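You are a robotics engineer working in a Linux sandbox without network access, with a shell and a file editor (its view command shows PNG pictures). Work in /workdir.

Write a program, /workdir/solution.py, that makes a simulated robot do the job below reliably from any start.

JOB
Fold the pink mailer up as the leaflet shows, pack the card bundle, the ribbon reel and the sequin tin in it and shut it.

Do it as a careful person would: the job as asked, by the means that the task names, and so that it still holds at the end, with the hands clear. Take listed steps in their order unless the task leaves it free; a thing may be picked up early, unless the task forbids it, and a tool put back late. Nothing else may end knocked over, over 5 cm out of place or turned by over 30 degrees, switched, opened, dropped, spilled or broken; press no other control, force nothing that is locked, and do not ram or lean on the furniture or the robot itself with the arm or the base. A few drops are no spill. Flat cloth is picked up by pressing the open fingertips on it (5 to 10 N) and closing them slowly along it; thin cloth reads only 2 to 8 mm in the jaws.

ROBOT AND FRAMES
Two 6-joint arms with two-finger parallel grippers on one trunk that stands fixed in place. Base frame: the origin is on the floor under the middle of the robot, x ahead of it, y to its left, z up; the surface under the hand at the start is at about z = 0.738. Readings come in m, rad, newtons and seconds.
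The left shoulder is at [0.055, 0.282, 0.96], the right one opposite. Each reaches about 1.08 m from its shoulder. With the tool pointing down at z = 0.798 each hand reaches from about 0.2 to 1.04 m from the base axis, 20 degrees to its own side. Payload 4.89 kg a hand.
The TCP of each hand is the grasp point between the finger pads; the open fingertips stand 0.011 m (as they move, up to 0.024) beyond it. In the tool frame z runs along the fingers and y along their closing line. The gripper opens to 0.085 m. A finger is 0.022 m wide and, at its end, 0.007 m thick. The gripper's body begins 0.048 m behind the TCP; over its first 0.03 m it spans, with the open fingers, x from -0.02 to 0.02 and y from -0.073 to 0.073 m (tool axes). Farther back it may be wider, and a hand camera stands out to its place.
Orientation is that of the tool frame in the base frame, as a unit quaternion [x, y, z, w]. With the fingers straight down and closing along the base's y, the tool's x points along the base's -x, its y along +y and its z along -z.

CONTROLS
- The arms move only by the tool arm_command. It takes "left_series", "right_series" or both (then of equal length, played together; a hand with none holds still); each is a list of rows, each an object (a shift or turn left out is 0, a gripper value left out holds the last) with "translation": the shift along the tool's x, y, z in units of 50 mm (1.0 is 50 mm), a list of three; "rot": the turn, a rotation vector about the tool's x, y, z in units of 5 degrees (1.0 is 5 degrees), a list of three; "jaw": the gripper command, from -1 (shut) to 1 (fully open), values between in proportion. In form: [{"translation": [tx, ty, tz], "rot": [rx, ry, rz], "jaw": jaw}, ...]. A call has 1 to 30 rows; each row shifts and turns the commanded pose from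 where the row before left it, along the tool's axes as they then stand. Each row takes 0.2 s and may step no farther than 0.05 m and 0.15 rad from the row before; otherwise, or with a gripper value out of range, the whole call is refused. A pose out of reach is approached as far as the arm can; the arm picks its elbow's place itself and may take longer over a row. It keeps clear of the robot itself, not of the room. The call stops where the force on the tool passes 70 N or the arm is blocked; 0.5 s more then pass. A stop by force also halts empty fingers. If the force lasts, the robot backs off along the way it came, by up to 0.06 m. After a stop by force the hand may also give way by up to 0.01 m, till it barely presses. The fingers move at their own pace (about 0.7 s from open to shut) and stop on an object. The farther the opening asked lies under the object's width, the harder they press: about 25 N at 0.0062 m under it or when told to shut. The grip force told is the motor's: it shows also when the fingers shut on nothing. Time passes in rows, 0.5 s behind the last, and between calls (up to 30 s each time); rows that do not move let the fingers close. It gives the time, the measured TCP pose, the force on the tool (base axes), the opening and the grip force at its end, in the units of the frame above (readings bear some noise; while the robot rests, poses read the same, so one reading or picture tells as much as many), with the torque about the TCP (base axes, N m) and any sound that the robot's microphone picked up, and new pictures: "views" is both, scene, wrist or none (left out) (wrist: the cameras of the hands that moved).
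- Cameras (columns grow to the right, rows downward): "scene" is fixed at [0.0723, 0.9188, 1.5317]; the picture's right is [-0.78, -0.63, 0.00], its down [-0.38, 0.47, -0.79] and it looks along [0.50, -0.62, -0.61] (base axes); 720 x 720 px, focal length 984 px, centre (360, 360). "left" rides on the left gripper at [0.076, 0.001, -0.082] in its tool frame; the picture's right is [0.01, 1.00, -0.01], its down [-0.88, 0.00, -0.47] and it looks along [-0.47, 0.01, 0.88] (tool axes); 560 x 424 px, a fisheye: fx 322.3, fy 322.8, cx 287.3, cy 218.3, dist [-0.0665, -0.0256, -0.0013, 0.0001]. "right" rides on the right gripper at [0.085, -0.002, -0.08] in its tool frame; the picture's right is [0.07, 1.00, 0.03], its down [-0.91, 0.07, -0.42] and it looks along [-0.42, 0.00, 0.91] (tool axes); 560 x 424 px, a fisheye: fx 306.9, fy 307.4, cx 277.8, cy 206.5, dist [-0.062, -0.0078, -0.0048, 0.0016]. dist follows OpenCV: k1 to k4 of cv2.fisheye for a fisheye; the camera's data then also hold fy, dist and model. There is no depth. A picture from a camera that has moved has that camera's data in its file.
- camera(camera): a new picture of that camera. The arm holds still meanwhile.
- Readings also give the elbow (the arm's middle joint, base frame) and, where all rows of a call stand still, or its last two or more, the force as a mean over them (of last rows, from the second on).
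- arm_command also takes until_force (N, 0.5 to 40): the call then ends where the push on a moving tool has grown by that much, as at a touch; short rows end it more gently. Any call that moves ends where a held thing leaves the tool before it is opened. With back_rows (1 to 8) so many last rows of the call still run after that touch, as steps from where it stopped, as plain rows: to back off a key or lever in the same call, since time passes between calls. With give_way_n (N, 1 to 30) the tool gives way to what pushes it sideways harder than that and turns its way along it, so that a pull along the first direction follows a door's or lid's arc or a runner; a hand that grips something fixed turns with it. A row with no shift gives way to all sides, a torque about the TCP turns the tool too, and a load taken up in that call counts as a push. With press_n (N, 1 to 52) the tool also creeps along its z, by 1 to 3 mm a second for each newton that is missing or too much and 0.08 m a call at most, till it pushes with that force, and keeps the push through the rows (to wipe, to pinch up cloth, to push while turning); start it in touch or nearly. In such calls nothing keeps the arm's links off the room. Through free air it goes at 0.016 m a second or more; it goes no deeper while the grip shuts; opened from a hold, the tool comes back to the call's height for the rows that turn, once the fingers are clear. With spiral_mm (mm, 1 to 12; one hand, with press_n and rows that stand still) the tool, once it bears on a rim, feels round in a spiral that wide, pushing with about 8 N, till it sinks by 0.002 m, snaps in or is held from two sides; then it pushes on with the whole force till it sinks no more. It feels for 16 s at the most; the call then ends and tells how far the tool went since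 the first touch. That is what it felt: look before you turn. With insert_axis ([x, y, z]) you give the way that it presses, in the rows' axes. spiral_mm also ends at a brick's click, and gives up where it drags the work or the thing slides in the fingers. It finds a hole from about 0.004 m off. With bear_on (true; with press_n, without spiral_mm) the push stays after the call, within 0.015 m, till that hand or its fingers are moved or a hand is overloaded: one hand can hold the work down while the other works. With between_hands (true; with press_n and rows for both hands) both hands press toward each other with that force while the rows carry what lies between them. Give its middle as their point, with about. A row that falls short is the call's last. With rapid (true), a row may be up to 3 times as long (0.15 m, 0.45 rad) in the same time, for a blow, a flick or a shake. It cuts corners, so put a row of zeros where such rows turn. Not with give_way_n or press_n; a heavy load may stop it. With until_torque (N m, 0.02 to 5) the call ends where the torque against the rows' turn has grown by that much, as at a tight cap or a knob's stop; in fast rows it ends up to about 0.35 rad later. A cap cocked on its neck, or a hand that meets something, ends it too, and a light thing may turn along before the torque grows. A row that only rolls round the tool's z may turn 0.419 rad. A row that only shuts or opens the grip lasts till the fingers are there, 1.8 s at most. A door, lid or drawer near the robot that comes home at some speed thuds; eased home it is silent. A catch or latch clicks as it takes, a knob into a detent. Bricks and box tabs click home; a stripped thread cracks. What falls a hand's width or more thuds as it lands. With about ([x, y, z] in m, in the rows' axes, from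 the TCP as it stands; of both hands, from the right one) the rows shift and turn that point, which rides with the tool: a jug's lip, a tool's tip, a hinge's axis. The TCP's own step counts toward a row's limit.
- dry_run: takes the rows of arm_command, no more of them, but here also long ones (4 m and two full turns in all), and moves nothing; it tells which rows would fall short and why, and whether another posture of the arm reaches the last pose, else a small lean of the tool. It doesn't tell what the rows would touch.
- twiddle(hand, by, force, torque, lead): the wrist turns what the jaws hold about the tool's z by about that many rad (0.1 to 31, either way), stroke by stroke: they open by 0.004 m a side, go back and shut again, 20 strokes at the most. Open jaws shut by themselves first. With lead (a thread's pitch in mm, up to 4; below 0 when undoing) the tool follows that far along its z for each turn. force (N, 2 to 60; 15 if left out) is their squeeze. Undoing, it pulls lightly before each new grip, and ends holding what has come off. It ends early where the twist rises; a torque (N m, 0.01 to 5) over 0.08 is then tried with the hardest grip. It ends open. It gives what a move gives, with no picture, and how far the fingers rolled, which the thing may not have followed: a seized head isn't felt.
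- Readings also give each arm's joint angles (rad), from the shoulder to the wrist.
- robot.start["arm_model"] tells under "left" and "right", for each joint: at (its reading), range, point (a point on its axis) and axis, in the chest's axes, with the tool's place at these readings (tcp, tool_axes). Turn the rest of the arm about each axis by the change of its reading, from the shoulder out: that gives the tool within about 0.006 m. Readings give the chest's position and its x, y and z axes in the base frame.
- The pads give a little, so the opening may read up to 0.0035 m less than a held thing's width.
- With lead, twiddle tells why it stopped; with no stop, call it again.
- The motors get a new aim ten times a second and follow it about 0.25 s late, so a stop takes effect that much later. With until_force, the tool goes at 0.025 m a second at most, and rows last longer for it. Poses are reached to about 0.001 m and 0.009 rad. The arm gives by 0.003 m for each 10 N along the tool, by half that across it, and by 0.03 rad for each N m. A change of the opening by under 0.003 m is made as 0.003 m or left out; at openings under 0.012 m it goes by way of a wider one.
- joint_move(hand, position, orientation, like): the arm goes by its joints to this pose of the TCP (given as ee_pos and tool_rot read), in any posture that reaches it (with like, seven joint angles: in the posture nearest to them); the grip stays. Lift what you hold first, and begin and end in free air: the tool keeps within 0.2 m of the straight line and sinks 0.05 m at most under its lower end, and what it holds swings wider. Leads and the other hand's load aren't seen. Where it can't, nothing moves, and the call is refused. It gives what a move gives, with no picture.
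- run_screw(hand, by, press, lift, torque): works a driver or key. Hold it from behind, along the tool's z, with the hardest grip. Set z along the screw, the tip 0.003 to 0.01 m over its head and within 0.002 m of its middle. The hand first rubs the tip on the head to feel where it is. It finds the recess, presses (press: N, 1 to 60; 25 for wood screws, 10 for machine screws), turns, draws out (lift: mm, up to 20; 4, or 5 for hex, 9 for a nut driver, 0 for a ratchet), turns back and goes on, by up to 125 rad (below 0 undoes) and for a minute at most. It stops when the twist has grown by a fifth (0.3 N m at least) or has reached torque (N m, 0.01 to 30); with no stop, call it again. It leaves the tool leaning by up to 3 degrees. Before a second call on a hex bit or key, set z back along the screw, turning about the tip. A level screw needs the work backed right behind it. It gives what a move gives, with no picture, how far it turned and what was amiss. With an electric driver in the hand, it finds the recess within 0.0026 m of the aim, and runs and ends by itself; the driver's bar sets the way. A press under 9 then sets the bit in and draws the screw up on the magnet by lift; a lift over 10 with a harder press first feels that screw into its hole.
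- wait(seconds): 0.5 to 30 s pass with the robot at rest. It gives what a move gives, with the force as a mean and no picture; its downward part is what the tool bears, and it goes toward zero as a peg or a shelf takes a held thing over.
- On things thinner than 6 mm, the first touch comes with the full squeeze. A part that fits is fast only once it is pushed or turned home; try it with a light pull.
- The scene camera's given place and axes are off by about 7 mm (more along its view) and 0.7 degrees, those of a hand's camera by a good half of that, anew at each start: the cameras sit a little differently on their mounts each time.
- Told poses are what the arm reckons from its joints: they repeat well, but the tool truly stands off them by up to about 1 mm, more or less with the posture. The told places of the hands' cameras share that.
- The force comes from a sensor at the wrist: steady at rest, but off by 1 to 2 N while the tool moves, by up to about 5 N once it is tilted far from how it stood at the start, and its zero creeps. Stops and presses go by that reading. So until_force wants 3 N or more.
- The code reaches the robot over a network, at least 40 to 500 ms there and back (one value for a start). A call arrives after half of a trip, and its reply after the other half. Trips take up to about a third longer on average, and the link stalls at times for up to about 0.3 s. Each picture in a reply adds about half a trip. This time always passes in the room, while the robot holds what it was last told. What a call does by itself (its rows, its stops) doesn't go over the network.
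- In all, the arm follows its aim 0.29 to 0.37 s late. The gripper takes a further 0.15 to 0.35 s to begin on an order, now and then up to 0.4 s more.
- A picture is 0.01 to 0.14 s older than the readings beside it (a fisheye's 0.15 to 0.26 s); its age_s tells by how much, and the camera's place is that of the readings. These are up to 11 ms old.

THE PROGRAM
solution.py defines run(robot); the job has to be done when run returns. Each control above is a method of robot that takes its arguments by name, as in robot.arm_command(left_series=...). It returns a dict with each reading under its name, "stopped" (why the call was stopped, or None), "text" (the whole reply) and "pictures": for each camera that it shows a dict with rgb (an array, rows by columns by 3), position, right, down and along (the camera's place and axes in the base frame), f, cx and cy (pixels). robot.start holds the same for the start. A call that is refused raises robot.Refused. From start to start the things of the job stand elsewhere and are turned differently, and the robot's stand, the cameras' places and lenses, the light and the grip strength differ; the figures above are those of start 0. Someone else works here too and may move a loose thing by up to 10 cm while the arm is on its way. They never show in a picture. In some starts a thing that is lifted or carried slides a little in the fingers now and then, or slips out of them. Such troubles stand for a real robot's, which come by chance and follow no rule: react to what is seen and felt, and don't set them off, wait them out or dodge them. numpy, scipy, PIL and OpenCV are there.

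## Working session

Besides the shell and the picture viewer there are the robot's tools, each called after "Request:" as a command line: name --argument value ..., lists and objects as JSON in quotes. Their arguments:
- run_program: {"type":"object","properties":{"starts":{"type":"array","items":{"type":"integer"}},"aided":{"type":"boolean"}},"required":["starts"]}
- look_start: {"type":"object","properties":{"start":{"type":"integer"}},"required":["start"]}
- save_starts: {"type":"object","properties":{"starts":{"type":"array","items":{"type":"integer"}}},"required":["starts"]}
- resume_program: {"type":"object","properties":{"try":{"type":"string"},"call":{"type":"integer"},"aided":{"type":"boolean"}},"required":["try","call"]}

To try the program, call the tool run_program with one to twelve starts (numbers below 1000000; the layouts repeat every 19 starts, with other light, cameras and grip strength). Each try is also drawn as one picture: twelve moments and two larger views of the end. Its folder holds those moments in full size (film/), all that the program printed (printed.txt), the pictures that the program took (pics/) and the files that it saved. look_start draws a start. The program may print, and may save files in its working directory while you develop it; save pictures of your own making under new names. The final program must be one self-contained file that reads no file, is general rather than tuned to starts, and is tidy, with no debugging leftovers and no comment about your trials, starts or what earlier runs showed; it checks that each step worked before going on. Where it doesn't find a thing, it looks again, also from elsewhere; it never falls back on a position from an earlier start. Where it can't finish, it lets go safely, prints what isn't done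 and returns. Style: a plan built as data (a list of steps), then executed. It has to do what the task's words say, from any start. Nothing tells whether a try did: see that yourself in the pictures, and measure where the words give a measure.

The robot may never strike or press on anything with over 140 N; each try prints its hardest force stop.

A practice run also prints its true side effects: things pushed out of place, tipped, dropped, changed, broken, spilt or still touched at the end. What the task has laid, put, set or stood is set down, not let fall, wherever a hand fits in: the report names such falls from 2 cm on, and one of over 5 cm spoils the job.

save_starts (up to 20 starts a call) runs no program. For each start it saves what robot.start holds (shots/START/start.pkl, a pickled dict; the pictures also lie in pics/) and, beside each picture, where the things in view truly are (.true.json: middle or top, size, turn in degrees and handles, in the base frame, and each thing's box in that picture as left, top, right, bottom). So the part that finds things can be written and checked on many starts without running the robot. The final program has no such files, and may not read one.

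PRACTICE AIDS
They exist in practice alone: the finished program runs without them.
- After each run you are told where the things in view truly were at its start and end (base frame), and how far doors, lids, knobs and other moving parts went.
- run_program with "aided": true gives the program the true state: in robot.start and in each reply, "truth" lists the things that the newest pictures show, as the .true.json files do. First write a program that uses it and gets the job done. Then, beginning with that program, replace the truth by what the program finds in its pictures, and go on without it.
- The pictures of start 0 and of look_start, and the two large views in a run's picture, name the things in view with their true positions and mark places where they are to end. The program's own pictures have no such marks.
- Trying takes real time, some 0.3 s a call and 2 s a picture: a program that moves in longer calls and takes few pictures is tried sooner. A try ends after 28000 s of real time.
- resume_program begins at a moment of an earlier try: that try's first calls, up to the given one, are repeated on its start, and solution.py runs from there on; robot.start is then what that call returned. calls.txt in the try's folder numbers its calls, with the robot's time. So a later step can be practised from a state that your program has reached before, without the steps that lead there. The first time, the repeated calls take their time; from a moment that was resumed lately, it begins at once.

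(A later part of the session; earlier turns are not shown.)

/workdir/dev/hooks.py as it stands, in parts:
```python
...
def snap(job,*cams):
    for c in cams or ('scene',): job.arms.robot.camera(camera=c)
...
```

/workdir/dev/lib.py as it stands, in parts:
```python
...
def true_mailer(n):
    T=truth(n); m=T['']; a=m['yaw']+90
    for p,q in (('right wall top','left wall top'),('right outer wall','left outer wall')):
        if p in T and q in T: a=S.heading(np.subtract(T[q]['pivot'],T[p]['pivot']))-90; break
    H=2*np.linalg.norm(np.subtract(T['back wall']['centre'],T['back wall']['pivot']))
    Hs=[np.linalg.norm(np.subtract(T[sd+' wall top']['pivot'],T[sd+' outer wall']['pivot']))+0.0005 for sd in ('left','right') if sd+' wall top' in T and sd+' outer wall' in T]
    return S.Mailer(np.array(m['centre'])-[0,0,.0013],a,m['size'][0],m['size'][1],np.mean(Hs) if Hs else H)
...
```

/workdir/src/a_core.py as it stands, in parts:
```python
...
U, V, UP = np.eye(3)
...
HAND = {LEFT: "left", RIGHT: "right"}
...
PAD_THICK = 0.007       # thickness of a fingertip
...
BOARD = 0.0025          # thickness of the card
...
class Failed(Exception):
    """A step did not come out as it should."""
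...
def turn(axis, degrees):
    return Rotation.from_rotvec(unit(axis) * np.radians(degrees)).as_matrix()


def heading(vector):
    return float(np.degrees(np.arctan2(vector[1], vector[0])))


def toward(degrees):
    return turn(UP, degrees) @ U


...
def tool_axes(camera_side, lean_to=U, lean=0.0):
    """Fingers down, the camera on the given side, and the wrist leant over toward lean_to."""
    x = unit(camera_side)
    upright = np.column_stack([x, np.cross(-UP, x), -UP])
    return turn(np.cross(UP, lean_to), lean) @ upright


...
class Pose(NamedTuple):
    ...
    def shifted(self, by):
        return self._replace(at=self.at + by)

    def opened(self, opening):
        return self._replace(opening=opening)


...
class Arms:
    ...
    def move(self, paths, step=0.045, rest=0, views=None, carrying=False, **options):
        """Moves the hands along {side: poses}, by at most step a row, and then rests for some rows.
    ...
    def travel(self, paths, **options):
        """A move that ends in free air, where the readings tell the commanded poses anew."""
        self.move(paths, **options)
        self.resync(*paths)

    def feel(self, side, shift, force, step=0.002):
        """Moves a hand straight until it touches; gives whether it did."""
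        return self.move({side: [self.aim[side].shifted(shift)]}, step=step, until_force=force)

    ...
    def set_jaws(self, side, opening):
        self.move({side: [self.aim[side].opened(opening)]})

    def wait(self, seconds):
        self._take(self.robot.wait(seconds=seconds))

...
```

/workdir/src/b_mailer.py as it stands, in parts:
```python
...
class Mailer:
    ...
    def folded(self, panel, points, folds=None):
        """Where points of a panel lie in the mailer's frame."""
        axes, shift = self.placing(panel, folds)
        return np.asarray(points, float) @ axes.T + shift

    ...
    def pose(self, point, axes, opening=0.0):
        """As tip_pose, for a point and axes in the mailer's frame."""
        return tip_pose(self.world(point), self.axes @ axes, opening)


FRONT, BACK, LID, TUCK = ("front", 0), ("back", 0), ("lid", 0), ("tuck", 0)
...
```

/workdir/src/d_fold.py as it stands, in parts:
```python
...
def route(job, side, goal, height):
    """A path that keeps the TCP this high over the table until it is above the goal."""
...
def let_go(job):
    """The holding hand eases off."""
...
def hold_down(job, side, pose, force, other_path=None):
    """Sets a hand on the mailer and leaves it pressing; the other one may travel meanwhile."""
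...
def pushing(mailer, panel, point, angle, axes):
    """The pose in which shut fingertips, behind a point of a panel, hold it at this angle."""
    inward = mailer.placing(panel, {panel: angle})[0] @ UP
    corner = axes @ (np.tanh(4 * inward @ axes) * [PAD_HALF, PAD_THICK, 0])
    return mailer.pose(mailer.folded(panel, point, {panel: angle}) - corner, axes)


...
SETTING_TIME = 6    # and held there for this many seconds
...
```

```bash
cd /workdir && cat src/d_fold.py
```

```text
# ------------------------------------------------------------ basic moves

@dataclass
class Job:
    """What the steps share."""
    arms: Arms
    mailer: Optional[Mailer] = None
    holder: Optional[int] = None     # the hand that is pressing the mailer down
    lifter: int = LEFT               # the hand that raises the back wall


def route(job, side, goal, height):
    """A path that keeps the TCP this high over the table until it is above the goal."""
    level = job.mailer.origin[2] + height
    start, over = (pose.shifted(UP * max(0.0, level - pose.at[2])) for pose in (job.arms.aim[side], goal))
    path = job.arms.swing(side, start, over)
    if start.at[2] > job.arms.aim[side].at[2]:
        path.insert(0, start)
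    return path + [goal] if over.at[2] > goal.at[2] else path


def standby(job, side):
    """Where a hand waits, out of the other one's way."""
    origin = job.mailer.origin
    spot = np.array([np.clip(origin[0] - 0.1, 0.45, 0.6), origin[1] + side * 0.33, origin[2] + 0.2])
    return Pose(spot, tool_axes(toward(180 - side * 50)))


def let_go(job):
    """The holding hand eases off."""
    if job.holder is not None:
        side, job.holder = job.holder, None
        if 0.0005 < job.arms.opening(side) < 0.012:
            job.arms.set_jaws(side, 0.04)
        job.arms.travel({side: [job.arms.aim[side].shifted(UP * 0.04)]}, step=0.02)


def hold_down(job, side, pose, force, other_path=None):
    """Sets a hand on the mailer and leaves it pressing; the other one may travel meanwhile."""
    paths = {side: route(job, side, pose.shifted(UP * 0.006), job.mailer.height + 0.06)}
    if other_path:
        paths[-side] = other_path
    job.arms.travel(paths)
    job.arms.bear_down(side, force)
    job.holder = side


def prise_pose(mailer, edge, normal, camera_side):
    """Shut fingers upright, just over the table beside a cut edge."""
    return mailer.pose(edge + normal * (PAD_HALF + 0.006) + UP * 0.006, tool_axes(camera_side))


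def prise_up(job, side, normal, squeeze, arc):
    """Lifts a flat wall by friction on a cut edge, so far that it stays off the table.

    The hand starts from prise_pose, pushes on the edge with the force squeeze and follows the arc of that edge.
    """
    arms, mailer = job.arms, job.mailer
    start, outward = arms.aim[side], mailer.axes @ normal
    for attempt in range(4):
        arms.feel(side, -UP * (mailer.local(arms.tip(side))[2] + 0.005), 3)
        foot = arms.aim[side].shifted(UP * 0.0003)
        arms.press(side, -outward, squeeze + attempt, [foot], 0.003, rest=9)
        arms.move({side: [foot.shifted(mailer.axes @ (point - arc[0])) for point in arc[1:]]})
        loaded = arms.force(side)
        arms.travel({side: [arms.aim[side].shifted(UP * 0.015 + outward * 0.012)]})
        if (loaded - arms.force(side)) @ outward > 1.8:
            return
        arms.travel({side: [start.shifted(UP * (arms.aim[side].at[2] - start.at[2])), start]})
    raise Failed("the card kept slipping off the fingertips")


def pushing(mailer, panel, point, angle, axes):
    """The pose in which shut fingertips, behind a point of a panel, hold it at this angle."""
    inward = mailer.placing(panel, {panel: angle})[0] @ UP
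    corner = axes @ (np.tanh(4 * inward @ axes) * [PAD_HALF, PAD_THICK, 0])
    return mailer.pose(mailer.folded(panel, point, {panel: angle}) - corner, axes)


# ---------------------------------------------------------- the tray's folds

OVERFOLD = 133      # a crease keeps only some of its fold, so walls are folded this far
SETTING_TIME = 6    # and held there for this many seconds


def back_wall_moves(job, side):
    """The poses with which this hand raises the back wall, by the lid's wing on its side."""
    mailer = job.mailer
    spot = np.array([-0.02, -side * 0.03, BOARD])
    home = mailer.axes.T @ job.arms.homeward(-side, mailer.world(spot))
    holds = [mailer.pose(spot, tool_axes(home, home, lean)) for lean in (20, 10, 0)]
    hold = next((pose for pose in holds if job.arms.slack(-side, [pose]) > 0.02), holds[0])

    normal = toward(side * 20)
    edge = np.array([mailer.tuck_line - 0.0145, side * (mailer.wing_line + 0.024), 0])
    prise = prise_pose(mailer, edge, normal, -normal)

    axes = tool_axes(-side * V, side * V, 50)
    reach = mailer.lid_line + 0.6 * mailer.width

    def under_wing(angle, depth):
        point = [reach, side * (mailer.wing_line + mailer.wing_depth - depth), 0]
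        return mailer.pose(mailer.folded(BACK, point, {BACK: angle}) - U * OPEN / 2, axes, OPEN)

    scoop = [under_wing(*way) for way in ((6, -0.02), (6, 0.016), (20, 0.018), (35, 0.02), (50, 0.024), (70, 0.028))]
    return hold, (edge, normal), prise, scoop


def wing_grip(mailer, side, angle):
    """The pose of a hand that has a flat wing in its jaws, with the back wall at this angle."""
    point = [mailer.lid_line + 0.53 * mailer.width, side * (mailer.wing_line + mailer.wing_depth - 0.036), BOARD / 2]
    axes = turn(-V, angle - 90) @ tool_axes(-side * V, side * V, 50)
    return mailer.pose(mailer.folded(BACK, point, {BACK: angle}), axes)


def choose_lifter(job):
    """The hand that raises the back wall with more room to spare."""
    def room(side):
        hold, _, prise, scoop = back_wall_moves(job, side)
        poses = [prise] + scoop + [wing_grip(job.mailer, side, 90)]
        apart = min(np.linalg.norm(mine - other) for pose in poses
                    for mine in job.arms.limbs(side, pose) for other in job.arms.limbs(-side, hold))
        skew = side * wrapped(job.mailer.yaw - heading(job.mailer.origin))
        return min(job.arms.slack(side, poses + [wing_grip(job.mailer, side, OVERFOLD)]),
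                   job.arms.slack(-side, [hold]), apart - 0.16, 0.05 + 0.001 * skew)

    return max(HAND, key=room)


def raise_back_wall(job):
    arms, mailer = job.arms, job.mailer
    side = job.lifter = choose_lifter(job)
    hold, (edge, normal), prise, scoop = back_wall_moves(job, side)
    hold_down(job, -side, hold, 32, route(job, side, prise, 0.12))
    arc = [mailer.folded(LID, edge, {BACK: angle, LID: min(angle, 16)}) for angle in np.linspace(0, 6.6, 14) ** 2]
    prise_up(job, side, normal, 11, arc)
    over = scoop[0].shifted(UP * 0.11)
    arms.travel({side: arms.swing(side, arms.aim[side], over) + [scoop[0]]})
    arms.move({side: scoop[1:]}, step=0.02)
    arms.move({side: [wing_grip(mailer, side, 90)]}, rest=5)
    if not 0.0005 < arms.opening(side) < 0.006:
        raise Failed("the lid's wing is not in the jaws")
    let_go(job)
    arms.travel({-side: route(job, -side, standby(job, -side), 0.08)})
    arms.move({side: [wing_grip(mailer, side, angle) for angle in np.linspace(90, OVERFOLD + 4, 7)[1:]]})
    arms.wait(SETTING_TIME)
    arms.move({side: [wing_grip(mailer, side, angle) for angle in np.linspace(OVERFOLD, 78, 8)]})
    mailer.folds[BACK] = 72


def release_wing(job):
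    arms, side = job.arms, job.lifter
    arms.set_jaws(side, 0.06)
    clear = arms.aim[side].shifted(-arms.aim[side].axes[:, 2] * 0.08)
    arms.travel({side: [clear] + arms.swing(side, clear, standby(job, side))})


def raise_front_wall(job, side):
    arms, mailer = job.arms, job.mailer
    hold = mailer.pose([mailer.width / 2 - 0.04, side * 0.012, BOARD + 0.006], tool_axes(-side * V, -side * V, 35))
    edge = np.array([-mailer.width / 2 - mailer.height, side * 0.023, 0])
    hold_down(job, -side, hold, 46, route(job, side, prise_pose(mailer, edge, -U, -U), 0.12))
    prise_up(job, side, -U, 14, [mailer.folded(FRONT, edge, {FRONT: angle}) for angle in np.linspace(0, 50, 16)])

    def under(angle, share):
        axes = tool_axes(-U, -U, 20)
        point = mailer.folded(FRONT, edge + U * (1 - share) * mailer.height, {FRONT: angle})
        return mailer.pose(point + axes[:, 0] * PAD_HALF, axes)

    arms.travel({side: [under(35, 1.3), under(9, 1.12)]})
    fold = ((10, 0.9), (25, 0.85), (45, 0.78), (65, 0.75), (85, 0.75), (105, 0.78), (120, 0.8), (OVERFOLD, 0.8))
    arms.move({side: [under(*way) for way in fold]}, step=0.012)
    arms.wait(SETTING_TIME)
    arms.travel({side: [under(105, 0.8), under(75, 0.85), under(65, 1.4)]}, step=0.03)
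    mailer.folds[FRONT] = 75


def brace(job, side, other_goal):
    """Sets this hand on the floor, with its linkage spread to keep the long walls from passing upright."""
    mailer = job.mailer
    if job.holder == side:
        job.arms.travel({-side: route(job, -side, other_goal, mailer.height + 0.05)})
        return
    let_go(job)
    pose = mailer.pose([0, side * 0.03, BOARD + 0.003], tool_axes(side * V, side * V, 15),
                       mailer.width + 0.008 - 2 * HEEL)
    job.arms.move({side: route(job, side, pose.shifted(mailer.axes @ (side * V * 0.12 + UP * 0.12)), mailer.height + 0.05),
                   -side: [job.arms.aim[-side].shifted(UP * 0.08)]})
    hold_down(job, side, pose, 30, route(job, -side, other_goal, mailer.height + 0.05))


def ear_sweep(mailer, kind, side):
    """The poses in which a fingertip swings an ear in, well past square."""
    end = 1 if kind == "back ear" else -1
    point = np.array([end * (mailer.width / 2 + 0.03), side * (mailer.ear_line + mailer.ear_length - 0.014), 0])
    poses = []
    for angle in (-35, 0, 25, 50, 75, 100, 120, 140, 160):
        dodge = np.interp(angle, (0, 70, 160), (-15, 0, 25 if end > 0 else 5))
        axes = turn(-end * V, dodge) @ tool_axes(side * V, side * V, 32)
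        poses.append(pushing(mailer, (kind, side), point, angle, axes))
    return poses


def fold_ears(job, side):
    arms, mailer = job.arms, job.mailer
    out, ahead = mailer.axes @ (side * V), mailer.axes @ U
    mailer.folds.update({FRONT: 72, BACK: 69})
    beside = mailer.pose([0, side * (mailer.length / 2 + 0.1), mailer.height], tool_axes(side * V, side * V, 32))
    brace(job, -side, beside)
    for kind in ("back ear", "front ear"):
        sweep = ear_sweep(mailer, kind, side)
        arms.travel({side: [sweep[0].shifted(out * 0.06), sweep[0]]})
        arms.move({side: sweep[1:]}, step=0.015)
        arms.wait(SETTING_TIME / 2)
        lifted = sweep[-2].shifted(UP * (mailer.height - 0.01))
        arms.travel({side: [sweep[-2], lifted, beside.shifted(UP * 0.03), beside]})
        mailer.folds[kind, side] = 88


def front_grip(mailer, side, angle):
    """The pose of a hand that has the front wall in its jaws at this angle."""
    point = [-mailer.width / 2 - mailer.height + 0.032, side * 0.04, BOARD / 2]
    return mailer.pose(mailer.folded(FRONT, point, {FRONT: angle}), turn(V, angle - 90) @ tool_axes(side * V, side * V, 10))


def pinch_front_wall(job, side, other_goal, angle=75):
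    """This hand takes the front wall in its jaws, while the other one goes to its goal."""
    arms, mailer = job.arms, job.mailer
    let_go(job)
    grip = front_grip(mailer, side, angle)
    ready = grip.opened(0.055)
    arms.travel({side: route(job, side, ready.shifted(-grip.axes[:, 2] * 0.05), 2 * mailer.height + 0.04) + [ready],
                 -side: route(job, -side, other_goal, mailer.height + 0.05)})
    arms.move({side: [grip]}, rest=4)
    if not 0.0005 < arms.opening(side) < 0.006:
        raise Failed("the front wall is not in the jaws")
    job.holder = side


def raise_side_wall(job, side):
    arms, mailer = job.arms, job.mailer
    wall, out = ("outer", side), side * V
    axes = tool_axes(out, out, 35)

    def under(angle, inset):
        point = mailer.folded(wall, out * (mailer.side_end - inset), {wall: angle})
        return mailer.pose(point + axes[:, 0] * PAD_HALF, axes)

    if job.holder == side:
        let_go(job)
        arms.travel({side: route(job, side, under(45, -0.1), mailer.height + 0.05)})
    pinch_front_wall(job, -side, under(6.5, -0.02))
    level = arms.aim[-side]
    pivot, tilt = mailer.world(-out * mailer.roll_line), turn(mailer.axes @ U, side * 5.5)
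    arms.move({-side: [Pose(pivot + tilt @ (level.at - pivot), tilt @ level.axes)]}, step=0.006)
    arms.move({side: [under(9, 0.012)]}, step=0.015)
    arms.move({side: [under(angle, 0.018) for angle in (20, 35, 50, 65, 80, 92, 102)],
               -side: [arms.aim[-side], level]}, step=0.015)
    arms.wait(SETTING_TIME / 2)
    arms.travel({side: [under(75, 0.018), under(48, 0.015), under(40, -0.03)]}, step=0.03)
    mailer.folds[wall] = 55


def square_walls(job, side):
    """Open fingertips on both ears of this side draw the long walls upright and hold the box down."""
    arms, mailer = job.arms, job.mailer
    let_go(job)
    axes = tool_axes(side * V, side * V, 0)
    pose = mailer.pose([0, side * mailer.ear_line, mailer.height + 0.014], axes, OPEN)
    arms.travel({side: route(job, side, pose, mailer.height + 0.05)})
    arms.press(side, -UP, 10, [], 0.002, rest=6)
    for opening in (0.07, 0.055, 0.04, 0.028):
        arms.press(side, -UP, 10, [arms.aim[side].opened(opening)], 0.002, rest=4)
    arms.press(side, -UP, 20, [], 0.002, rest=4, bear_on=True)
    arms.resync(side)
    job.holder = side


def rolling(mailer, side, angle):
    """The pose in which the inner one of two open fingers has a side wall rolled in by this angle in all."""
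    folds = {("outer", side): min(angle, 90), ("rim", side): np.clip(angle - 90, 0, 90),
             ("inner", side): max(angle - 180, 0)}
    reach = np.interp(angle, (190, 235), (0.04, min(mailer.height - 0.011, 0.058)))
    back_of_finger = PAD_THICK * (angle <= 180)
    touch = mailer.folded(("inner", side), side * (mailer.roll_line + RIM + reach + back_of_finger) * V, folds)
    opening = 0.058 if angle <= 180 else mailer.length / 2 + 0.008 - side * touch[1]
    axes = turn(-V, 8) @ tool_axes(-U, side * V, max(0, 90 - angle) / 2)
    return mailer.pose(touch + side * axes[:, 1] * (back_of_finger + opening / 2) + UP * 0.0025, axes, opening)


def side_grip(mailer, side, depth):
    """The pose of a hand that has a double side wall this deep in its jaws."""
    return mailer.pose([0, side * mailer.ear_line, mailer.height - depth], tool_axes(-U, -U, 8))


def roll_side_wall(job, side):
    arms, mailer = job.arms, job.mailer
    approach = route(job, side, rolling(mailer, side, 30), mailer.height + 0.1)
    let_go(job)
    grip = side_grip(mailer, -side, 0.03)
    arms.travel({side: approach, -side: route(job, -side, grip.opened(0.03), mailer.height + 0.05)})
    arms.move({-side: [grip]}, rest=3)
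    job.holder = -side
    clicks = arms.clicks
    arms.move({side: [rolling(mailer, side, angle) for angle in range(50, 171, 20)]}, step=0.01)
    arms.move({side: [rolling(mailer, side, angle) for angle in range(185, 246, 15)]}, step=0.005)
    grip = side_grip(mailer, side, min(mailer.height - 0.012, 0.057))
    arms.move({side: [grip]}, step=0.002, rest=4)
    for _ in range(3):
        if arms.clicks - clicks >= 2:
            break
        arms.set_jaws(side, arms.opening(side) + 0.004)
        arms.set_jaws(side, 0)
    if arms.clicks == clicks: raise Failed("no click")
    arms.set_jaws(side, 0.03)
    arms.travel({side: [arms.aim[side].shifted(UP * 0.085)]})
    mailer.folds.update({("outer", side): 90, ("rim", side): 90, ("inner", side): 90})
```

```bash
cd /workdir && cat dev/hooks.py dev/build.py dev/lib.py dev/mock.py dev/l dev/p dev/m.py dev/cam.py; ls runs/034_start0 runs/036_start0 runs/036_start0/film
```

```text
# ===== development hooks =====
import builtins, time as _time, pickle as _pickle, base64 as _b64, traceback as _tb, sys as _sys
def log(*a):
    with open('log.txt','a') as f: builtins.print(*a,file=f)
class Spy:
    def __init__(s,robot,n0):
        s.r=robot; s.start=robot.start; s.Refused=robot.Refused; s.n=n0; s.T={}; s.job=None; s.old={}; s.note(robot.start); s.verbose=True
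    def note(s,r):
        new={t['name'].replace('pink mailer','').strip():t for t in r.get('truth',[])}
        s.T.update(new)
        if s.job and s.job.mailer:
            for w,sg in (('back',1),('front',-1)):
                ax=[s.job.mailer.axes.T@new[k]['axis'] for k in ('left '+w+' ear','right '+w+' ear') if k in new]
                if w+' wall' not in new and ax and w+' wall' in s.T:
                    a=sum(x*np.sign(x[2]+1e-9) for x in ax); s.T[w+' wall']=dict(s.T[w+' wall'],now=float(np.degrees(np.arctan2(a[2],sg*a[0])))%180 if a[2]>.05 else 0)
    def joints(s,every=False):
        ab={'front wall':'F','back wall':'B','lid':'lid','tuck flap':'tuck'}
        for sd in ('left','right'):
            for k,v in (('front ear','fe'),('back ear','be'),('outer wall','o'),('wall top','t'),('inner wall','i'),('lid wing','w')): ab[sd+' '+k]=sd[0].upper()+v
        out=[]
        for k,v in ab.items():
            if k in s.T and (abs(s.T[k]['now']-s.old.get(k,0))>=1.5 or every and abs(s.T[k]['now'])>1): out.append(f"{v}={s.T[k]['now']:.0f}"); s.old[k]=s.T[k]['now']
        if '' in s.T and s.job and s.job.mailer:
            m=s.T['']; M=s.job.mailer; d=M.local(m['centre'])*1000; st=np.array([*d,wrapped(m['yaw']+90-M.yaw),m['tilt']])
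            if every or np.abs(st-s.old.get('',0)).max()>1.3: out.append(f"|box({d[0]:.0f},{d[1]:.0f},{d[2]:.0f}) y{st[3]:.0f} t{m['tilt']}"); s.old['']=st
        return ' '.join(out)
    def __getattr__(s,name):
        f=getattr(s.r,name)
        def call(**k):
            r=f(**k); s.n+=1; s.note(r)
            fr=_sys._getframe(1)
            while 'self' in fr.f_locals: fr=fr.f_back
            o=f"{s.n} {fr.f_code.co_name[:12]}:{fr.f_lineno-fr.f_code.co_firstlineno} "
            for sd,h in HAND.items():
                if (h+'_series' in k or name=='wait') and s.job and s.job.mailer:
                    A=s.job.mailer.axes; F=A.T@r[h+'_ft_force']; e=A.T@(r[h+'_ee_pos']-s.job.arms.aim[sd].at)*1000
                    o+=f"{h[0]}"+(f" F({F[0]:.0f},{F[1]:.0f},{F[2]:.0f})" if np.abs(F).max()>1.8 else '')+(f" e({e[0]:.0f},{e[1]:.0f},{e[2]:.0f})" if np.abs(e).max()>1.5 else '')+(f" o{r[h+'_opening']*1000:.1f}" if r[h+'_opening']>0.0002 else '')+"; "
                elif s.job and s.job.mailer and name!='camera' and np.abs(r[h+'_ft_force']).max()>6:
                    A=s.job.mailer.axes; F=A.T@r[h+'_ft_force']; d=A.T@np.subtract(r[h+'_ee_pos'],s.job.arms.reply[h+'_ee_pos'])*1000
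                    if np.abs(F-s.old.get(h,0)).max()>2.5 or np.abs(d).max()>1: o+=f"[{h[0]} F({F[0]:.0f},{F[1]:.0f},{F[2]:.0f})"+(f" d({d[0]:.0f},{d[1]:.0f},{d[2]:.0f})" if np.abs(d).max()>1 else '')+"] "; s.old[h]=F
            extra=[l for l in r['text'].split('\n') if l and not l.startswith(('time','left_','right_','chest','left joints','right joints')) and 'picture' not in l and 'camera' not in l]
            extra=['touch' if 'as much as was asked' in e else 'LEFT-TOOL' if 'left the tool' in e else e[:130] for e in extra]
            if s.verbose or [e for e in extra if e!='touch']: log(o+s.joints(),*extra)
            return r
        return call
def true_mailer(job,dims=None):
    T=job.arms.robot.T; m=T['']; a=m['yaw']+90
    for p,q,add in (('right outer wall','left outer wall',-90),):
        if p in T and q in T:
            b=heading(np.subtract(T[q]['pivot'],T[p]['pivot']))+add
            if abs(wrapped(b-a))<1: a+=wrapped(b-a)/2
    o=np.array(m['centre'])-[0,0,0.0013]
    if job.mailer is None:
        H=2*np.linalg.norm(np.subtract(T['back wall']['centre'],T['back wall']['pivot']))
        for sd in ('left','right'):
            if sd+' wall top' in T and sd+' outer wall' in T: H=np.linalg.norm(np.subtract(T[sd+' wall top']['pivot'],T[sd+' outer wall']['pivot']))+0.0005
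        job.mailer=Mailer(o,a,m['size'][0],m['size'][1],H)
    else: job.mailer.origin=o; job.mailer.yaw=a
def snap(job,*cams):
    for c in cams or ('scene',): job.arms.robot.camera(camera=c)
def dev_run(robot,steps,state=None,n0=0,verbose=True):
    spy=Spy(robot,n0); spy.verbose=verbose; job=Job(Arms(spy)); spy.job=job; t0=_time.time()
    if state:
        d=_pickle.loads(_b64.b64decode(state)); job.arms.aim={k:Pose(*v) for k,v in d.pop('aim').items()}
        spy.T={**d.pop('T'),**spy.T}
        for k,v in d.items(): setattr(job,k,thaw(v))
    for step in steps:
        log('==',step[0].__name__,step[1:],f"t={job.arms.reply['time']:.0f} real={_time.time()-t0:.0f} call={spy.n}",spy.joints(True))
        try: step[0](job,*step[1:])
        except Exception as e:
            log('FAILED',repr(e) if isinstance(e,Failed) else _tb.format_exc()); break
        d={k:freeze(v) for k,v in vars(job).items() if k!='arms'}; d['aim']={k:tuple(v) for k,v in job.arms.aim.items()}; d['T']=spy.T
        open(f'state_{spy.n}.txt','w').write(_b64.b64encode(_pickle.dumps(d)).decode())
    log('== end',f"t={job.arms.reply['time']:.0f} real={_time.time()-t0:.0f} call={spy.n}",spy.joints(True))
    return job
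def freeze(v):
    if hasattr(v,'__dataclass_fields__'): return ('@',type(v).__name__,{k:freeze(x) for k,x in vars(v).items()})
    if isinstance(v,dict): return {k:freeze(x) for k,x in v.items()}
    if isinstance(v,list): return [freeze(x) for x in v]
    return v
def thaw(v):
    if isinstance(v,tuple) and len(v)==3 and isinstance(v[0],str) and v[0]=='@': return globals()[v[1]](**{k:thaw(x) for k,x in v[2].items()})
    if isinstance(v,dict): return {k:thaw(x) for k,x in v.items()}
    if isinstance(v,list): return [thaw(x) for x in v]
    return v
#!/usr/bin/env python3
"""build.py final | build.py 'steps' [run call]"""
import sys,glob,os
os.chdir('/workdir')
src=''.join(open(f).read() for f in sorted(glob.glob('src/*.py')))
if sys.argv[1]!='final':
    state,n0=None,0
    if len(sys.argv)>2:
        n0=int(sys.argv[3]); state=open(glob.glob(f'runs/{sys.argv[2]}*/**/state_{n0}.txt',recursive=True)[0]).read()
    src+=open('dev/hooks.py').read()+(open('dev/extra.py').read() if os.path.exists('dev/extra.py') else '')+f"\ndef run(robot):\n    return dev_run(robot,[{sys.argv[1]}],{state!r},{n0})\n"
compile(src,'solution.py','exec'); open('solution.py','w').write(src)
import sys,glob,json,types,pickle,numpy as np,cv2
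sys.path.insert(0,'/workdir/dev')
import cam
S=types.ModuleType('S'); sys.modules['S']=S
exec(compile(''.join(open(f).read() for f in sorted(glob.glob('/workdir/src/*.py'))),'src','exec'),S.__dict__)
def truth(n):
    T={}
    for c in ['scene','left','right']:
        for t in json.load(open(f'/workdir/shots/{n}/pics/000_{c}.true.json'))['things']: T[t['name'].replace('pink mailer','').strip()]=t
    return T
def true_mailer(n):
    T=truth(n); m=T['']; a=m['yaw']+90
    for p,q in (('right wall top','left wall top'),('right outer wall','left outer wall')):
        if p in T and q in T: a=S.heading(np.subtract(T[q]['pivot'],T[p]['pivot']))-90; break
    H=2*np.linalg.norm(np.subtract(T['back wall']['centre'],T['back wall']['pivot']))
    Hs=[np.linalg.norm(np.subtract(T[sd+' wall top']['pivot'],T[sd+' outer wall']['pivot']))+0.0005 for sd in ('left','right') if sd+' wall top' in T and sd+' outer wall' in T]
    return S.Mailer(np.array(m['centre'])-[0,0,.0013],a,m['size'][0],m['size'][1],np.mean(Hs) if Hs else H)
def views(files,mounts=None):
    mounts=mounts if mounts is not None else {}
    return [S.View(cam.load(f),mounts.setdefault(f[:-4].split('_')[-1],np.zeros(6))) for f in files],mounts
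def top(v,m,ur,vr,res,z=0.0025):
    Vv,Uu=np.meshgrid(np.arange(vr[1],vr[0],-res),np.arange(ur[1],ur[0],-res))
    p=v.pixels(m.world(np.stack([Uu,Vv,Uu*0+z],-1))).astype(np.float32)
    return cv2.remap(v.picture['rgb'],p[...,0],p[...,1],cv2.INTER_CUBIC)
def draw(v,m,k=2):
    im=cv2.resize(v.picture['rgb'],None,fx=k,fy=k,interpolation=cv2.INTER_CUBIC)
    for p in S.PANELS:
        o=m.world(m.folded(p,m.outline(p))); o=np.concatenate([np.linspace(a,b,8) for a,b in zip(o,np.roll(o,-1,0))])
        cv2.polylines(im,[(((v.pixels(o)+.5)*k-.5)*8).astype(np.int32)],True,(0,0,255),1,cv2.LINE_AA,3)
    for q in S.match_edges(m,v,.004)[1]: cv2.circle(im,tuple(int(x) for x in (q+.5)*k),1,(0,255,0),-1)
    return im
def save(ims,cols=2):
    from PIL import Image
    h=max(i.shape[0] for i in ims); w=max(i.shape[1] for i in ims); ims=[np.pad(i,((0,h-i.shape[0]),(0,w-i.shape[1]),(0,0))) for i in ims]
    ims+=[ims[0]*0]*(-len(ims)%cols); Image.fromarray(np.vstack([np.hstack(ims[i:i+cols]) for i in range(0,len(ims),cols)])).save('/tmp/a.png')
def diff(f,m): return f"d={np.round(m.local(f.origin)*1000,1)} yaw={f.yaw-m.yaw:.2f} LWH={np.round(1000*np.array([f.length-m.length,f.width-m.width,f.height-m.height]),1)}"
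#!/usr/bin/env python3
"""Offline kinematic check of solution.py (dev build): reach, joint limits, arm-arm and arm-table clearance. No contact physics."""
import sys,os,pickle,json,numpy as np,importlib.util
from scipy.spatial.transform import Rotation as Rot
def rot(a,t):
    K=np.array([[0,-a[2],a[1]],[a[2],0,-a[0]],[-a[1],a[0],0]]); return np.eye(3)+np.sin(t)*K+(1-np.cos(t))*K@K
class Arm:
    def __init__(s,m,chest):
        k=[0,1,3,4,5,6]; s.q0=np.array(m['at'])[k]; s.q=s.q0.copy(); s.lim=np.array(m['range'])[k]; s.P=np.array(m['point'])[k]+chest
        s.A=np.array(m['axis'])[k]; s.A/=np.linalg.norm(s.A,axis=1)[:,None]; s.p0=np.array(m['tcp'])+chest; s.R0=Rot.from_matrix(np.array(m['tool_axes']).T).as_matrix(); s.p,s.R=s.p0,s.R0; s.o=0.085
    def fk(s,q):
        R=np.eye(3); t=np.zeros(3); P=[];A=[]
        for i in range(6):
            P.append(R@s.P[i]+t); A.append(R@s.A[i]); Q=rot(s.A[i],q[i]-s.q0[i]); t=t+R@(s.P[i]-Q@s.P[i]); R=R@Q
        return R@s.p0+t,R@s.R0,np.array(P),np.array(A)
    def solve(s):
        for it in range(25):
            p,R,P,A=s.fk(s.q); e=np.r_[s.p-p,0.3*Rot.from_matrix(s.R@R.T).as_rotvec()]
            if np.abs(e).max()<2e-4: break
            J=np.vstack([np.cross(A,p-P).T,0.3*A.T]); s.q=np.clip(s.q+np.clip(np.linalg.solve(J.T@J+1e-4*np.eye(6),J.T@e),-.2,.2),s.lim[:,0],s.lim[:,1])
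        S=[]
        def cap(a,b,r,n): S.extend([*(a+(b-a)*t),r] for t in np.linspace(0,1,n))
        off=(P[1]-P[0]); cap(P[0],P[1],.07,3); cap(P[0],P[0]-[0,0,.16],.075,2); cap(P[1],P[2]+off,.058,7); cap(P[2]+off,P[2],.06,3); cap(P[2],P[3],.045,8); cap(P[3]+(P[3]-P[4])*.15,P[4],.045,4); cap(P[4]+(P[4]-P[5])*.15,P[5],.045,3); cap(P[5]-R[:,2]*.015,p-R[:,2]*.1,.042,4)
        h=s.o/2
        for l in ([.085,0,-.085,.025],[-.045,0,-.115,.018],[0,.045,-.07,.022],[0,-.045,-.07,.022],[0,h+.015,-.035,.018],[0,-h-.015,-.035,.018],[0,h+.004,0,.011],[0,-h-.004,0,.011]): S.append([*(p+R@l[:3]),l[3]])
        s.S=np.array(S); return np.linalg.norm(e)
class Mock:
    class Refused(Exception): pass
    def __init__(s,n,pose=None):
        s.start=pickle.load(open(f'/workdir/shots/{n}/start.pkl','rb')); T={}
        for c in ['scene','left','right']:
            for t in json.load(open(f'/workdir/shots/{n}/pics/000_{c}.true.json'))['things']: T[t['name']]=t
        s.z=T['pink mailer']['foot_top_z'][0]
        if pose: T['pink mailer']['centre'][:2]=pose[:2]; T['pink mailer']['yaw']=pose[2]-90
        s.start['truth']=list(T.values()); s.arm={h:Arm(s.start['arm_model'][h],np.array(s.start['chest position'])) for h in ('left','right')}; s.t=0; s.w={}; s.k=0; s.mock=True
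    def worst(s,k,v):
        f=sys._getframe()
        while f.f_back.f_code.co_name!='dev_run': f=f.f_back
        if k not in s.w or v<s.w[k][0]: s.w[k]=(v,f'{f.f_code.co_name[:14]}:{f.f_lineno-f.f_code.co_firstlineno}')
    def reply(s,stopped=None,F=None):
        r={'stopped':stopped,'text':'click','time':s.t,'pictures':{}}; s.k+=1
        for h,a in s.arm.items():
            r[h+'_ee_pos']=a.p.copy(); r[h+'_tool_rot']=Rot.from_matrix(a.R).as_quat(); r[h+'_opening']=max(a.o,0.002); r[h+'_ft_force']=np.array([0,0,F or 2.6*(s.k%3)]); r[h+'_wrist_torque']=np.zeros(3)
        return r
    def wait(s,seconds): s.t+=seconds+.3; return s.reply()
    def camera(s,camera): s.t+=.4; return s.reply()
    def arm_command(s,**k):
        ser={h:k[h+'_series'] for h in s.arm if h+'_series' in k}; n=len(next(iter(ser.values())))
        if 'until_force' in k: n=max(1,int(n*0.4))
        for i in range(n):
            for h,rows in ser.items():
                a=s.arm[h]; r=rows[i]; d=np.array(r.get('translation',[0,0,0]))*.05; w=np.radians(5*np.array(r.get('rot',[0,0,0])))
                assert np.linalg.norm(d)<=.05 and np.linalg.norm(w)<=.15
                a.p=a.p+a.R@d; a.R=a.R@Rot.from_rotvec(w).as_matrix()
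                if 'jaw' in r: a.o=(r['jaw']+1)*.0425
            for h,a in s.arm.items():
                if h in ser or not hasattr(a,'S'):
                    s.worst('ik',-a.solve()*1000); s.worst('lim',np.degrees(np.minimum(a.q-a.lim[:,0],a.lim[:,1]-a.q).min())); s.worst('sing',np.degrees(min(a.q[4],np.pi-a.q[4])))
                    s.worst('table',((a.S[8:-2,2]-a.S[8:-2,3]).min()-s.z)*1000)
            A,B=s.arm['left'].S,s.arm['right'].S
            s.worst('gap',(np.linalg.norm(A[:,None,:3]-B[None,:,:3],axis=2)-A[:,None,3]-B[None,:,3]).min()*1000)
        s.t+=n*.2+.8
        return s.reply('as much as was asked' if 'until_force' in k else None,k.get('press_n'))
if __name__=='__main__':
    os.makedirs('/tmp/mock',exist_ok=True); os.chdir('/tmp/mock')
    spec=importlib.util.spec_from_file_location('sol','/workdir/solution.py'); sol=importlib.util.module_from_spec(spec); sys.modules['sol']=sol; spec.loader.exec_module(sol)
    for a in sys.argv[1:] or range(19):
        a=[float(x) for x in str(a).split(',')]
        if os.path.exists('log.txt'): os.remove('log.txt')
        m=Mock(int(a[0]),a[1:]); job=sol.run(m); L=open('log.txt').read()
        th={'ik':-1,'lim':10,'sing':20,'table':25,'gap':40}
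        print(a,f'lifter {job.lifter} t={m.t:.0f}',' '.join(f'{k}={v[0]:.0f}@{v[1]}' for k,v in m.w.items() if v[0]<th[k]),L[L.index('FAILED'):][:900] if 'FAILED' in L else '')
#!/bin/bash
d=$(ls -d /workdir/runs/* | tail -1); echo $d; cat $(find $d -name log.txt)
#!/bin/bash
d=$(ls -d /workdir/runs/* | tail -1); /workdir/dev/m.py /tmp/a.png 3 ${2:-424} $(ls $d/pics/*.png | tail -${1:-3})
#!/usr/bin/env python3
# montage: m.py out cols height files...
import sys
from PIL import Image, ImageDraw
out,cols,h=sys.argv[1],int(sys.argv[2]),int(sys.argv[3]); ims=[]
for f in sys.argv[4:]:
    im=Image.open(f).convert('RGB'); im=im.resize((im.width*h//im.height,h),Image.LANCZOS); ImageDraw.Draw(im).text((3,3),f.split('/')[-1],fill=(255,255,0)); ims.append(im)
rows=[ims[i:i+cols] for i in range(0,len(ims),cols)]
W=Image.new('RGB',(max(sum(i.width for i in r) for r in rows),h*len(rows)))
for j,r in enumerate(rows):
    x=0
    for im in r: W.paste(im,(x,j*h)); x+=im.width
W.save(out)
import numpy as np, json, cv2
from PIL import Image
def load(f):
    d=json.load(open(f.replace('.png','.json'))); d['rgb']=np.array(Image.open(f).convert('RGB')); return d
def project(c,P):
    d=np.asarray(P,float)-c['position']; x,y,z=d@np.array(c['right']),d@np.array(c['down']),d@np.array(c['along'])
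    if c.get('model')=='fisheye':
        r=np.hypot(x,y)+1e-12; t=np.arctan2(r,z); k=c['dist']; td=t*(1+k[0]*t**2+k[1]*t**4+k[2]*t**6+k[3]*t**8)
        td=np.where(t>1.25,9,td)
        return np.stack([c['cx']+c['f']*td*x/r,c['cy']+c.get('fy',c['f'])*td*y/r],-1)
    return np.stack([c['cx']+c['f']*x/z,c['cy']+c['f']*y/z],-1)
def rect(c,o,a,z,ur,vr,res):
    u=np.arange(ur[1],ur[0],-res); v=np.arange(vr[1],vr[0],-res)
    V,U=np.meshgrid(v,u)
    P=np.stack([o[0]+U*np.cos(a)-V*np.sin(a),o[1]+U*np.sin(a)+V*np.cos(a),np.full(U.shape,z)],-1)
    m=project(c,P).astype(np.float32)
    return cv2.remap(c['rgb'],m[...,0],m[...,1],cv2.INTER_CUBIC)
runs/034_start0:
calls.txt
film
film.png
log.txt
pics
printed.txt
solution.py
state_119.txt

runs/036_start0:
calls.txt
film
film.png
log.txt
printed.txt
solution.py
state_141.txt

runs/036_start0/film:
00_308s.png
01_308s.png
02_324s.png
03_324s.png
04_324s.png
05_324s.png
06_342s.png
07_342s.png
08_342s.png
09_342s.png
10_353s.png
11_353s.png
```

View /workdir/start0/pics/000_scene.png

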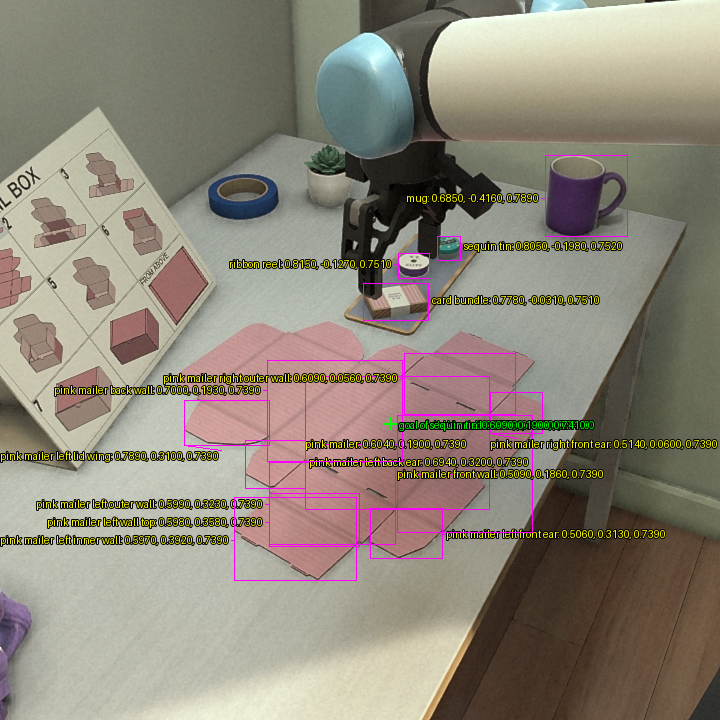

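```bash
cd /workdir && cat runs/036_start0/log.txt; ls runs/034_start0/pics runs/035_start0/pics; dev/m.py /tmp/a.png 2 640 runs/036_start0/film/11_353s.png runs/034_start0/film/$(ls runs/034_start0/film | tail -1)
```

```text
== xp () t=337 real=0 call=130 F=90 B=88 lid=-2 Lfe=90 Lbe=90 Lo=90 Lt=93 Li=87 Rfe=90 Rbe=90 Ro=90 Rt=78 Ri=102 Rw=55 |box(-0,-1,2) y-0 t0
131 xp:5 r o16.3; Rw=57
132 xp:7 r e(-0,2,-5) o16.3; 
    [89.7, 78.3, 100.9] [ -0.4 -96.3  32.1]
133 xp:8 r F(-1,-2,-0) o9.5; Rw=54 |box(-1,1,1) y-0 t0
    [90.2, 79.1, 101.2] [ -0.3 -97.9  31.4]
134 xp:10 r F(-2,0,-2) o9.5; 
    [89.7, 79.1, 101.2] [ -0.6 -99.1  33.2]
135 xp:10 r o9.5; 
    [90.0, 79.2, 101.2] [ -0.  -99.1  31.2]
136 xp:10 r F(-2,-0,7) e(0,-1,3) o9.5; 
    [90.1, 79.2, 101.1] [  0.2 -99.   31.1]
137 xp:10 r F(-3,-1,12) e(0,-1,6) o9.5; 
    [90.3, 79.2, 101.1] [  0.3 -98.9  31.2]
138 xp:10 r F(-5,-2,18) e(0,-0,9) o9.5; 
    [90.3, 79.4, 100.9] [  0.3 -98.8  31.1]
139 xp:10 r F(-7,-3,24) e(0,-0,12) o9.5; Rt=80 Ri=101 heard: click, click
    [90.4, 79.6, 100.8] [  0.5 -98.7  31. ]
140 xp:10 r F(-2,0,-4) o9.5; Rw=52 |box(-0,-1,3) y-0 t1
    [89.7, 79.5, 100.8] [  0.3 -98.9  36. ]
141 xp:11 r o30.3; |box(0,0,1) y-0 t0
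    [89.6, 79.5, 99.7] [  0.5 -98.6  38. ]
== end t=353 real=28 call=141 F=90 B=88 lid=-2 Lfe=90 Lbe=90 Lo=90 Lt=93 Li=88 Rfe=90 Rbe=90 Ro=90 Rt=80 Ri=100 Rw=53 |box(0,0,1) y-0 t0
runs/034_start0/pics:
164_left.json
164_left.png
164_scene.json
164_scene.png
165_right.json
165_right.png

runs/035_start0/pics:
166_right.json
166_right.png
```

View /tmp/a.png

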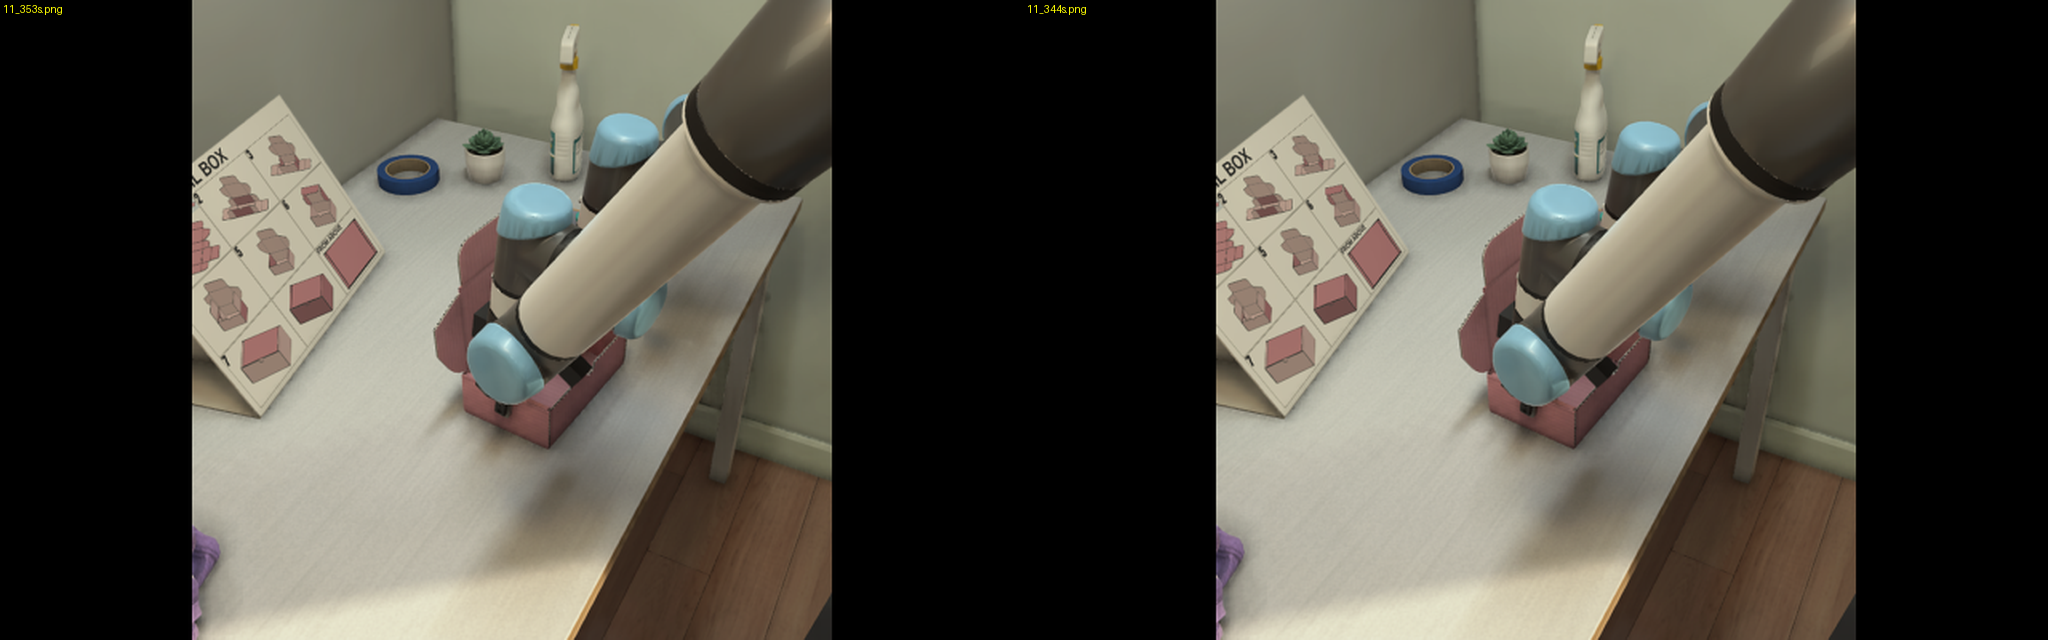

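```bash
cd /workdir
cat > src/f_lid.py <<'E'


# ----------------------------------------------------------------- the lid

def pinch_tuck(job, side, other_goal):
    """This hand takes the upright tuck flap in its jaws, while the other one goes to its goal."""
    arms, mailer = job.arms, job.mailer
    point = [mailer.tuck_line + mailer.tuck_length - 0.032, side * (mailer.wing_line - 0.035), BOARD / 2]
    grip = mailer.pose(mailer.folded(TUCK, point), tool_axes(side * V, side * V, 20))
    ready = grip.opened(0.07)
    top = mailer.height + mailer.width + mailer.tuck_length + 0.03
    let_go(job)
    arms.travel({side: route(job, side, ready.shifted(-grip.axes[:, 2] * 0.05), top) + [ready],
                 -side: route(job, -side, other_goal, top)})
    arms.move({side: [grip]}, rest=4)
    if not 0.0005 < arms.opening(side) < 0.006:
        raise Failed("the tuck flap is not in the jaws")
    job.holder = side


def wing_sweep(mailer, side, last):
    """The poses in which a fingertip swings a wing of the upright lid in to this angle."""
    point = [mailer.lid_line + 0.62 * mailer.width, side * (mailer.wing_line + mailer.wing_depth - 0.016), 0]
    poses = []
    for angle in (-40, *np.linspace(0, last, 9)):
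        axes = turn(-V, np.interp(angle, (0, 150), (0, 30))) @ tool_axes(-U, side * V, np.interp(angle, (90, 160), (25, 10)))
        poses.append(pushing(mailer, ("wing", side), point, angle, axes))
    return poses


def fold_wing(job, side):
    arms, mailer = job.arms, job.mailer
    sweep = wing_sweep(mailer, side, 165)
    pinch_tuck(job, -side, sweep[0])
    arms.move({side: sweep[1:]}, step=0.015)
    arms.wait(SETTING_TIME)
    arms.travel({side: sweep[-2:2:-1]}, step=0.03)
    mailer.folds["wing", side] = 95


def tucking(mailer, side, lid, tuck, lean=None):
    """The pose in which the front one of two open fingers holds the lid and its tuck flap at these angles.

    Without a lean, the other finger lies on the lid.
    """
    folds = {LID: lid, TUCK: tuck}
    touch = mailer.folded(TUCK, U * (mailer.tuck_line + mailer.tuck_length - 0.02), folds)
    opening = 0.065
    if lean is None:
        across = mailer.folded(LID, U * (mailer.tuck_line - 0.032), folds) - touch
        opening, lean = np.linalg.norm(across), heading(across[::2])
    back = turn(-V, lean) @ U
    back_of_finger = PAD_THICK * np.interp(lid + tuck - lean, (75, 105), (1, 0))
    return mailer.pose(touch + back * (back_of_finger + opening / 2), tool_axes(side * V, -U, lean), opening)


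def shut_lid(job, side):
    arms, mailer = job.arms, job.mailer
    top = mailer.height + mailer.width + mailer.tuck_length + 0.03
    hold = mailer.pose([-0.01, -side * (mailer.length / 2 + 0.005), mailer.height + 0.003],
                       tool_axes(-side * V, -side * V, 22), 0.05)
    let_go(job)
    hold_down(job, -side, hold, 30, route(job, side, tucking(mailer, side, -10, 0, 0), top))
    arms.move({side: [tucking(mailer, side, lid, 0, lid / 6) for lid in (0, 15, 30, 45, 60, 75, 88)]}, step=0.015)
    arms.move({side: [tucking(mailer, side, *way) for way in ((88.5, 20, 25), (87, 43, 35), (84, 66, 40))]}, step=0.006)
    radius, flap = mailer.tuck_line - mailer.lid_line, mailer.tuck_length
    inside = mailer.width - 0.011
    tuck = np.degrees(np.arccos((inside ** 2 - radius ** 2 - flap ** 2) / (2 * radius * flap)))
    entry = 90 - heading(radius * U + flap * toward(tuck))
    arms.move({side: [tucking(mailer, side, lid, 152 - lid, 35) for lid in np.linspace(80, entry - 4, 4)]}, step=0.006)
    arms.move({side: [tucking(mailer, side, entry - 4, tuck, 30)]}, step=0.004)
    first, last = arms.aim[side], tucking(mailer, side, entry - 4, tuck)
    arms.move({side: [last]}, rest=2)
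    arms.move({side: [tucking(mailer, side, entry + 6, tuck)]}, step=0.004)

    def on_lid(lid, lean, opening):
        point = mailer.folded(LID, U * (mailer.tuck_line - 0.032), {LID: lid})
        return mailer.pose(point - turn(-V, lean) @ U * opening / 2, tool_axes(side * V, -U, lean), opening)

    arms.move({side: [on_lid(entry + 8, 10, last.opening)]}, step=0.004)
    arms.move({side: [on_lid(lid, 3, 0.05) for lid in np.linspace(entry + 12, 86, 4)]}, step=0.005)
    arms.feel(side, -UP * 0.016, 15)
    arms.wait(SETTING_TIME)
    arms.travel({side: [arms.aim[side].shifted(UP * 0.06)]}, step=0.01)
    mailer.folds.update({LID: 90, TUCK: 90})
E
cat > dev/extra.py <<'E'

def xp(job):
    a=job.arms
    a.set_jaws(1,0.03); job.holder=None
    a.travel({s:[a.aim[s].shifted(UP*.06-job.mailer.axes@U*.03)] for s in HAND})
    job.mailer.folds.update({FRONT:90,BACK:89,LID:0})
    for s in HAND: job.mailer.folds.update({(k,s):90 for k in ('outer','rim','inner','front ear','back ear')})
    snap(job,'scene'); true_mailer(job)
E
dev/build.py '(xp,),(fold_wing,-1),(fold_wing,1),(snap,),(shut_lid,-1),(let_go,),(snap,"scene","left","right")' 036 141
```

```text
(no output)
```

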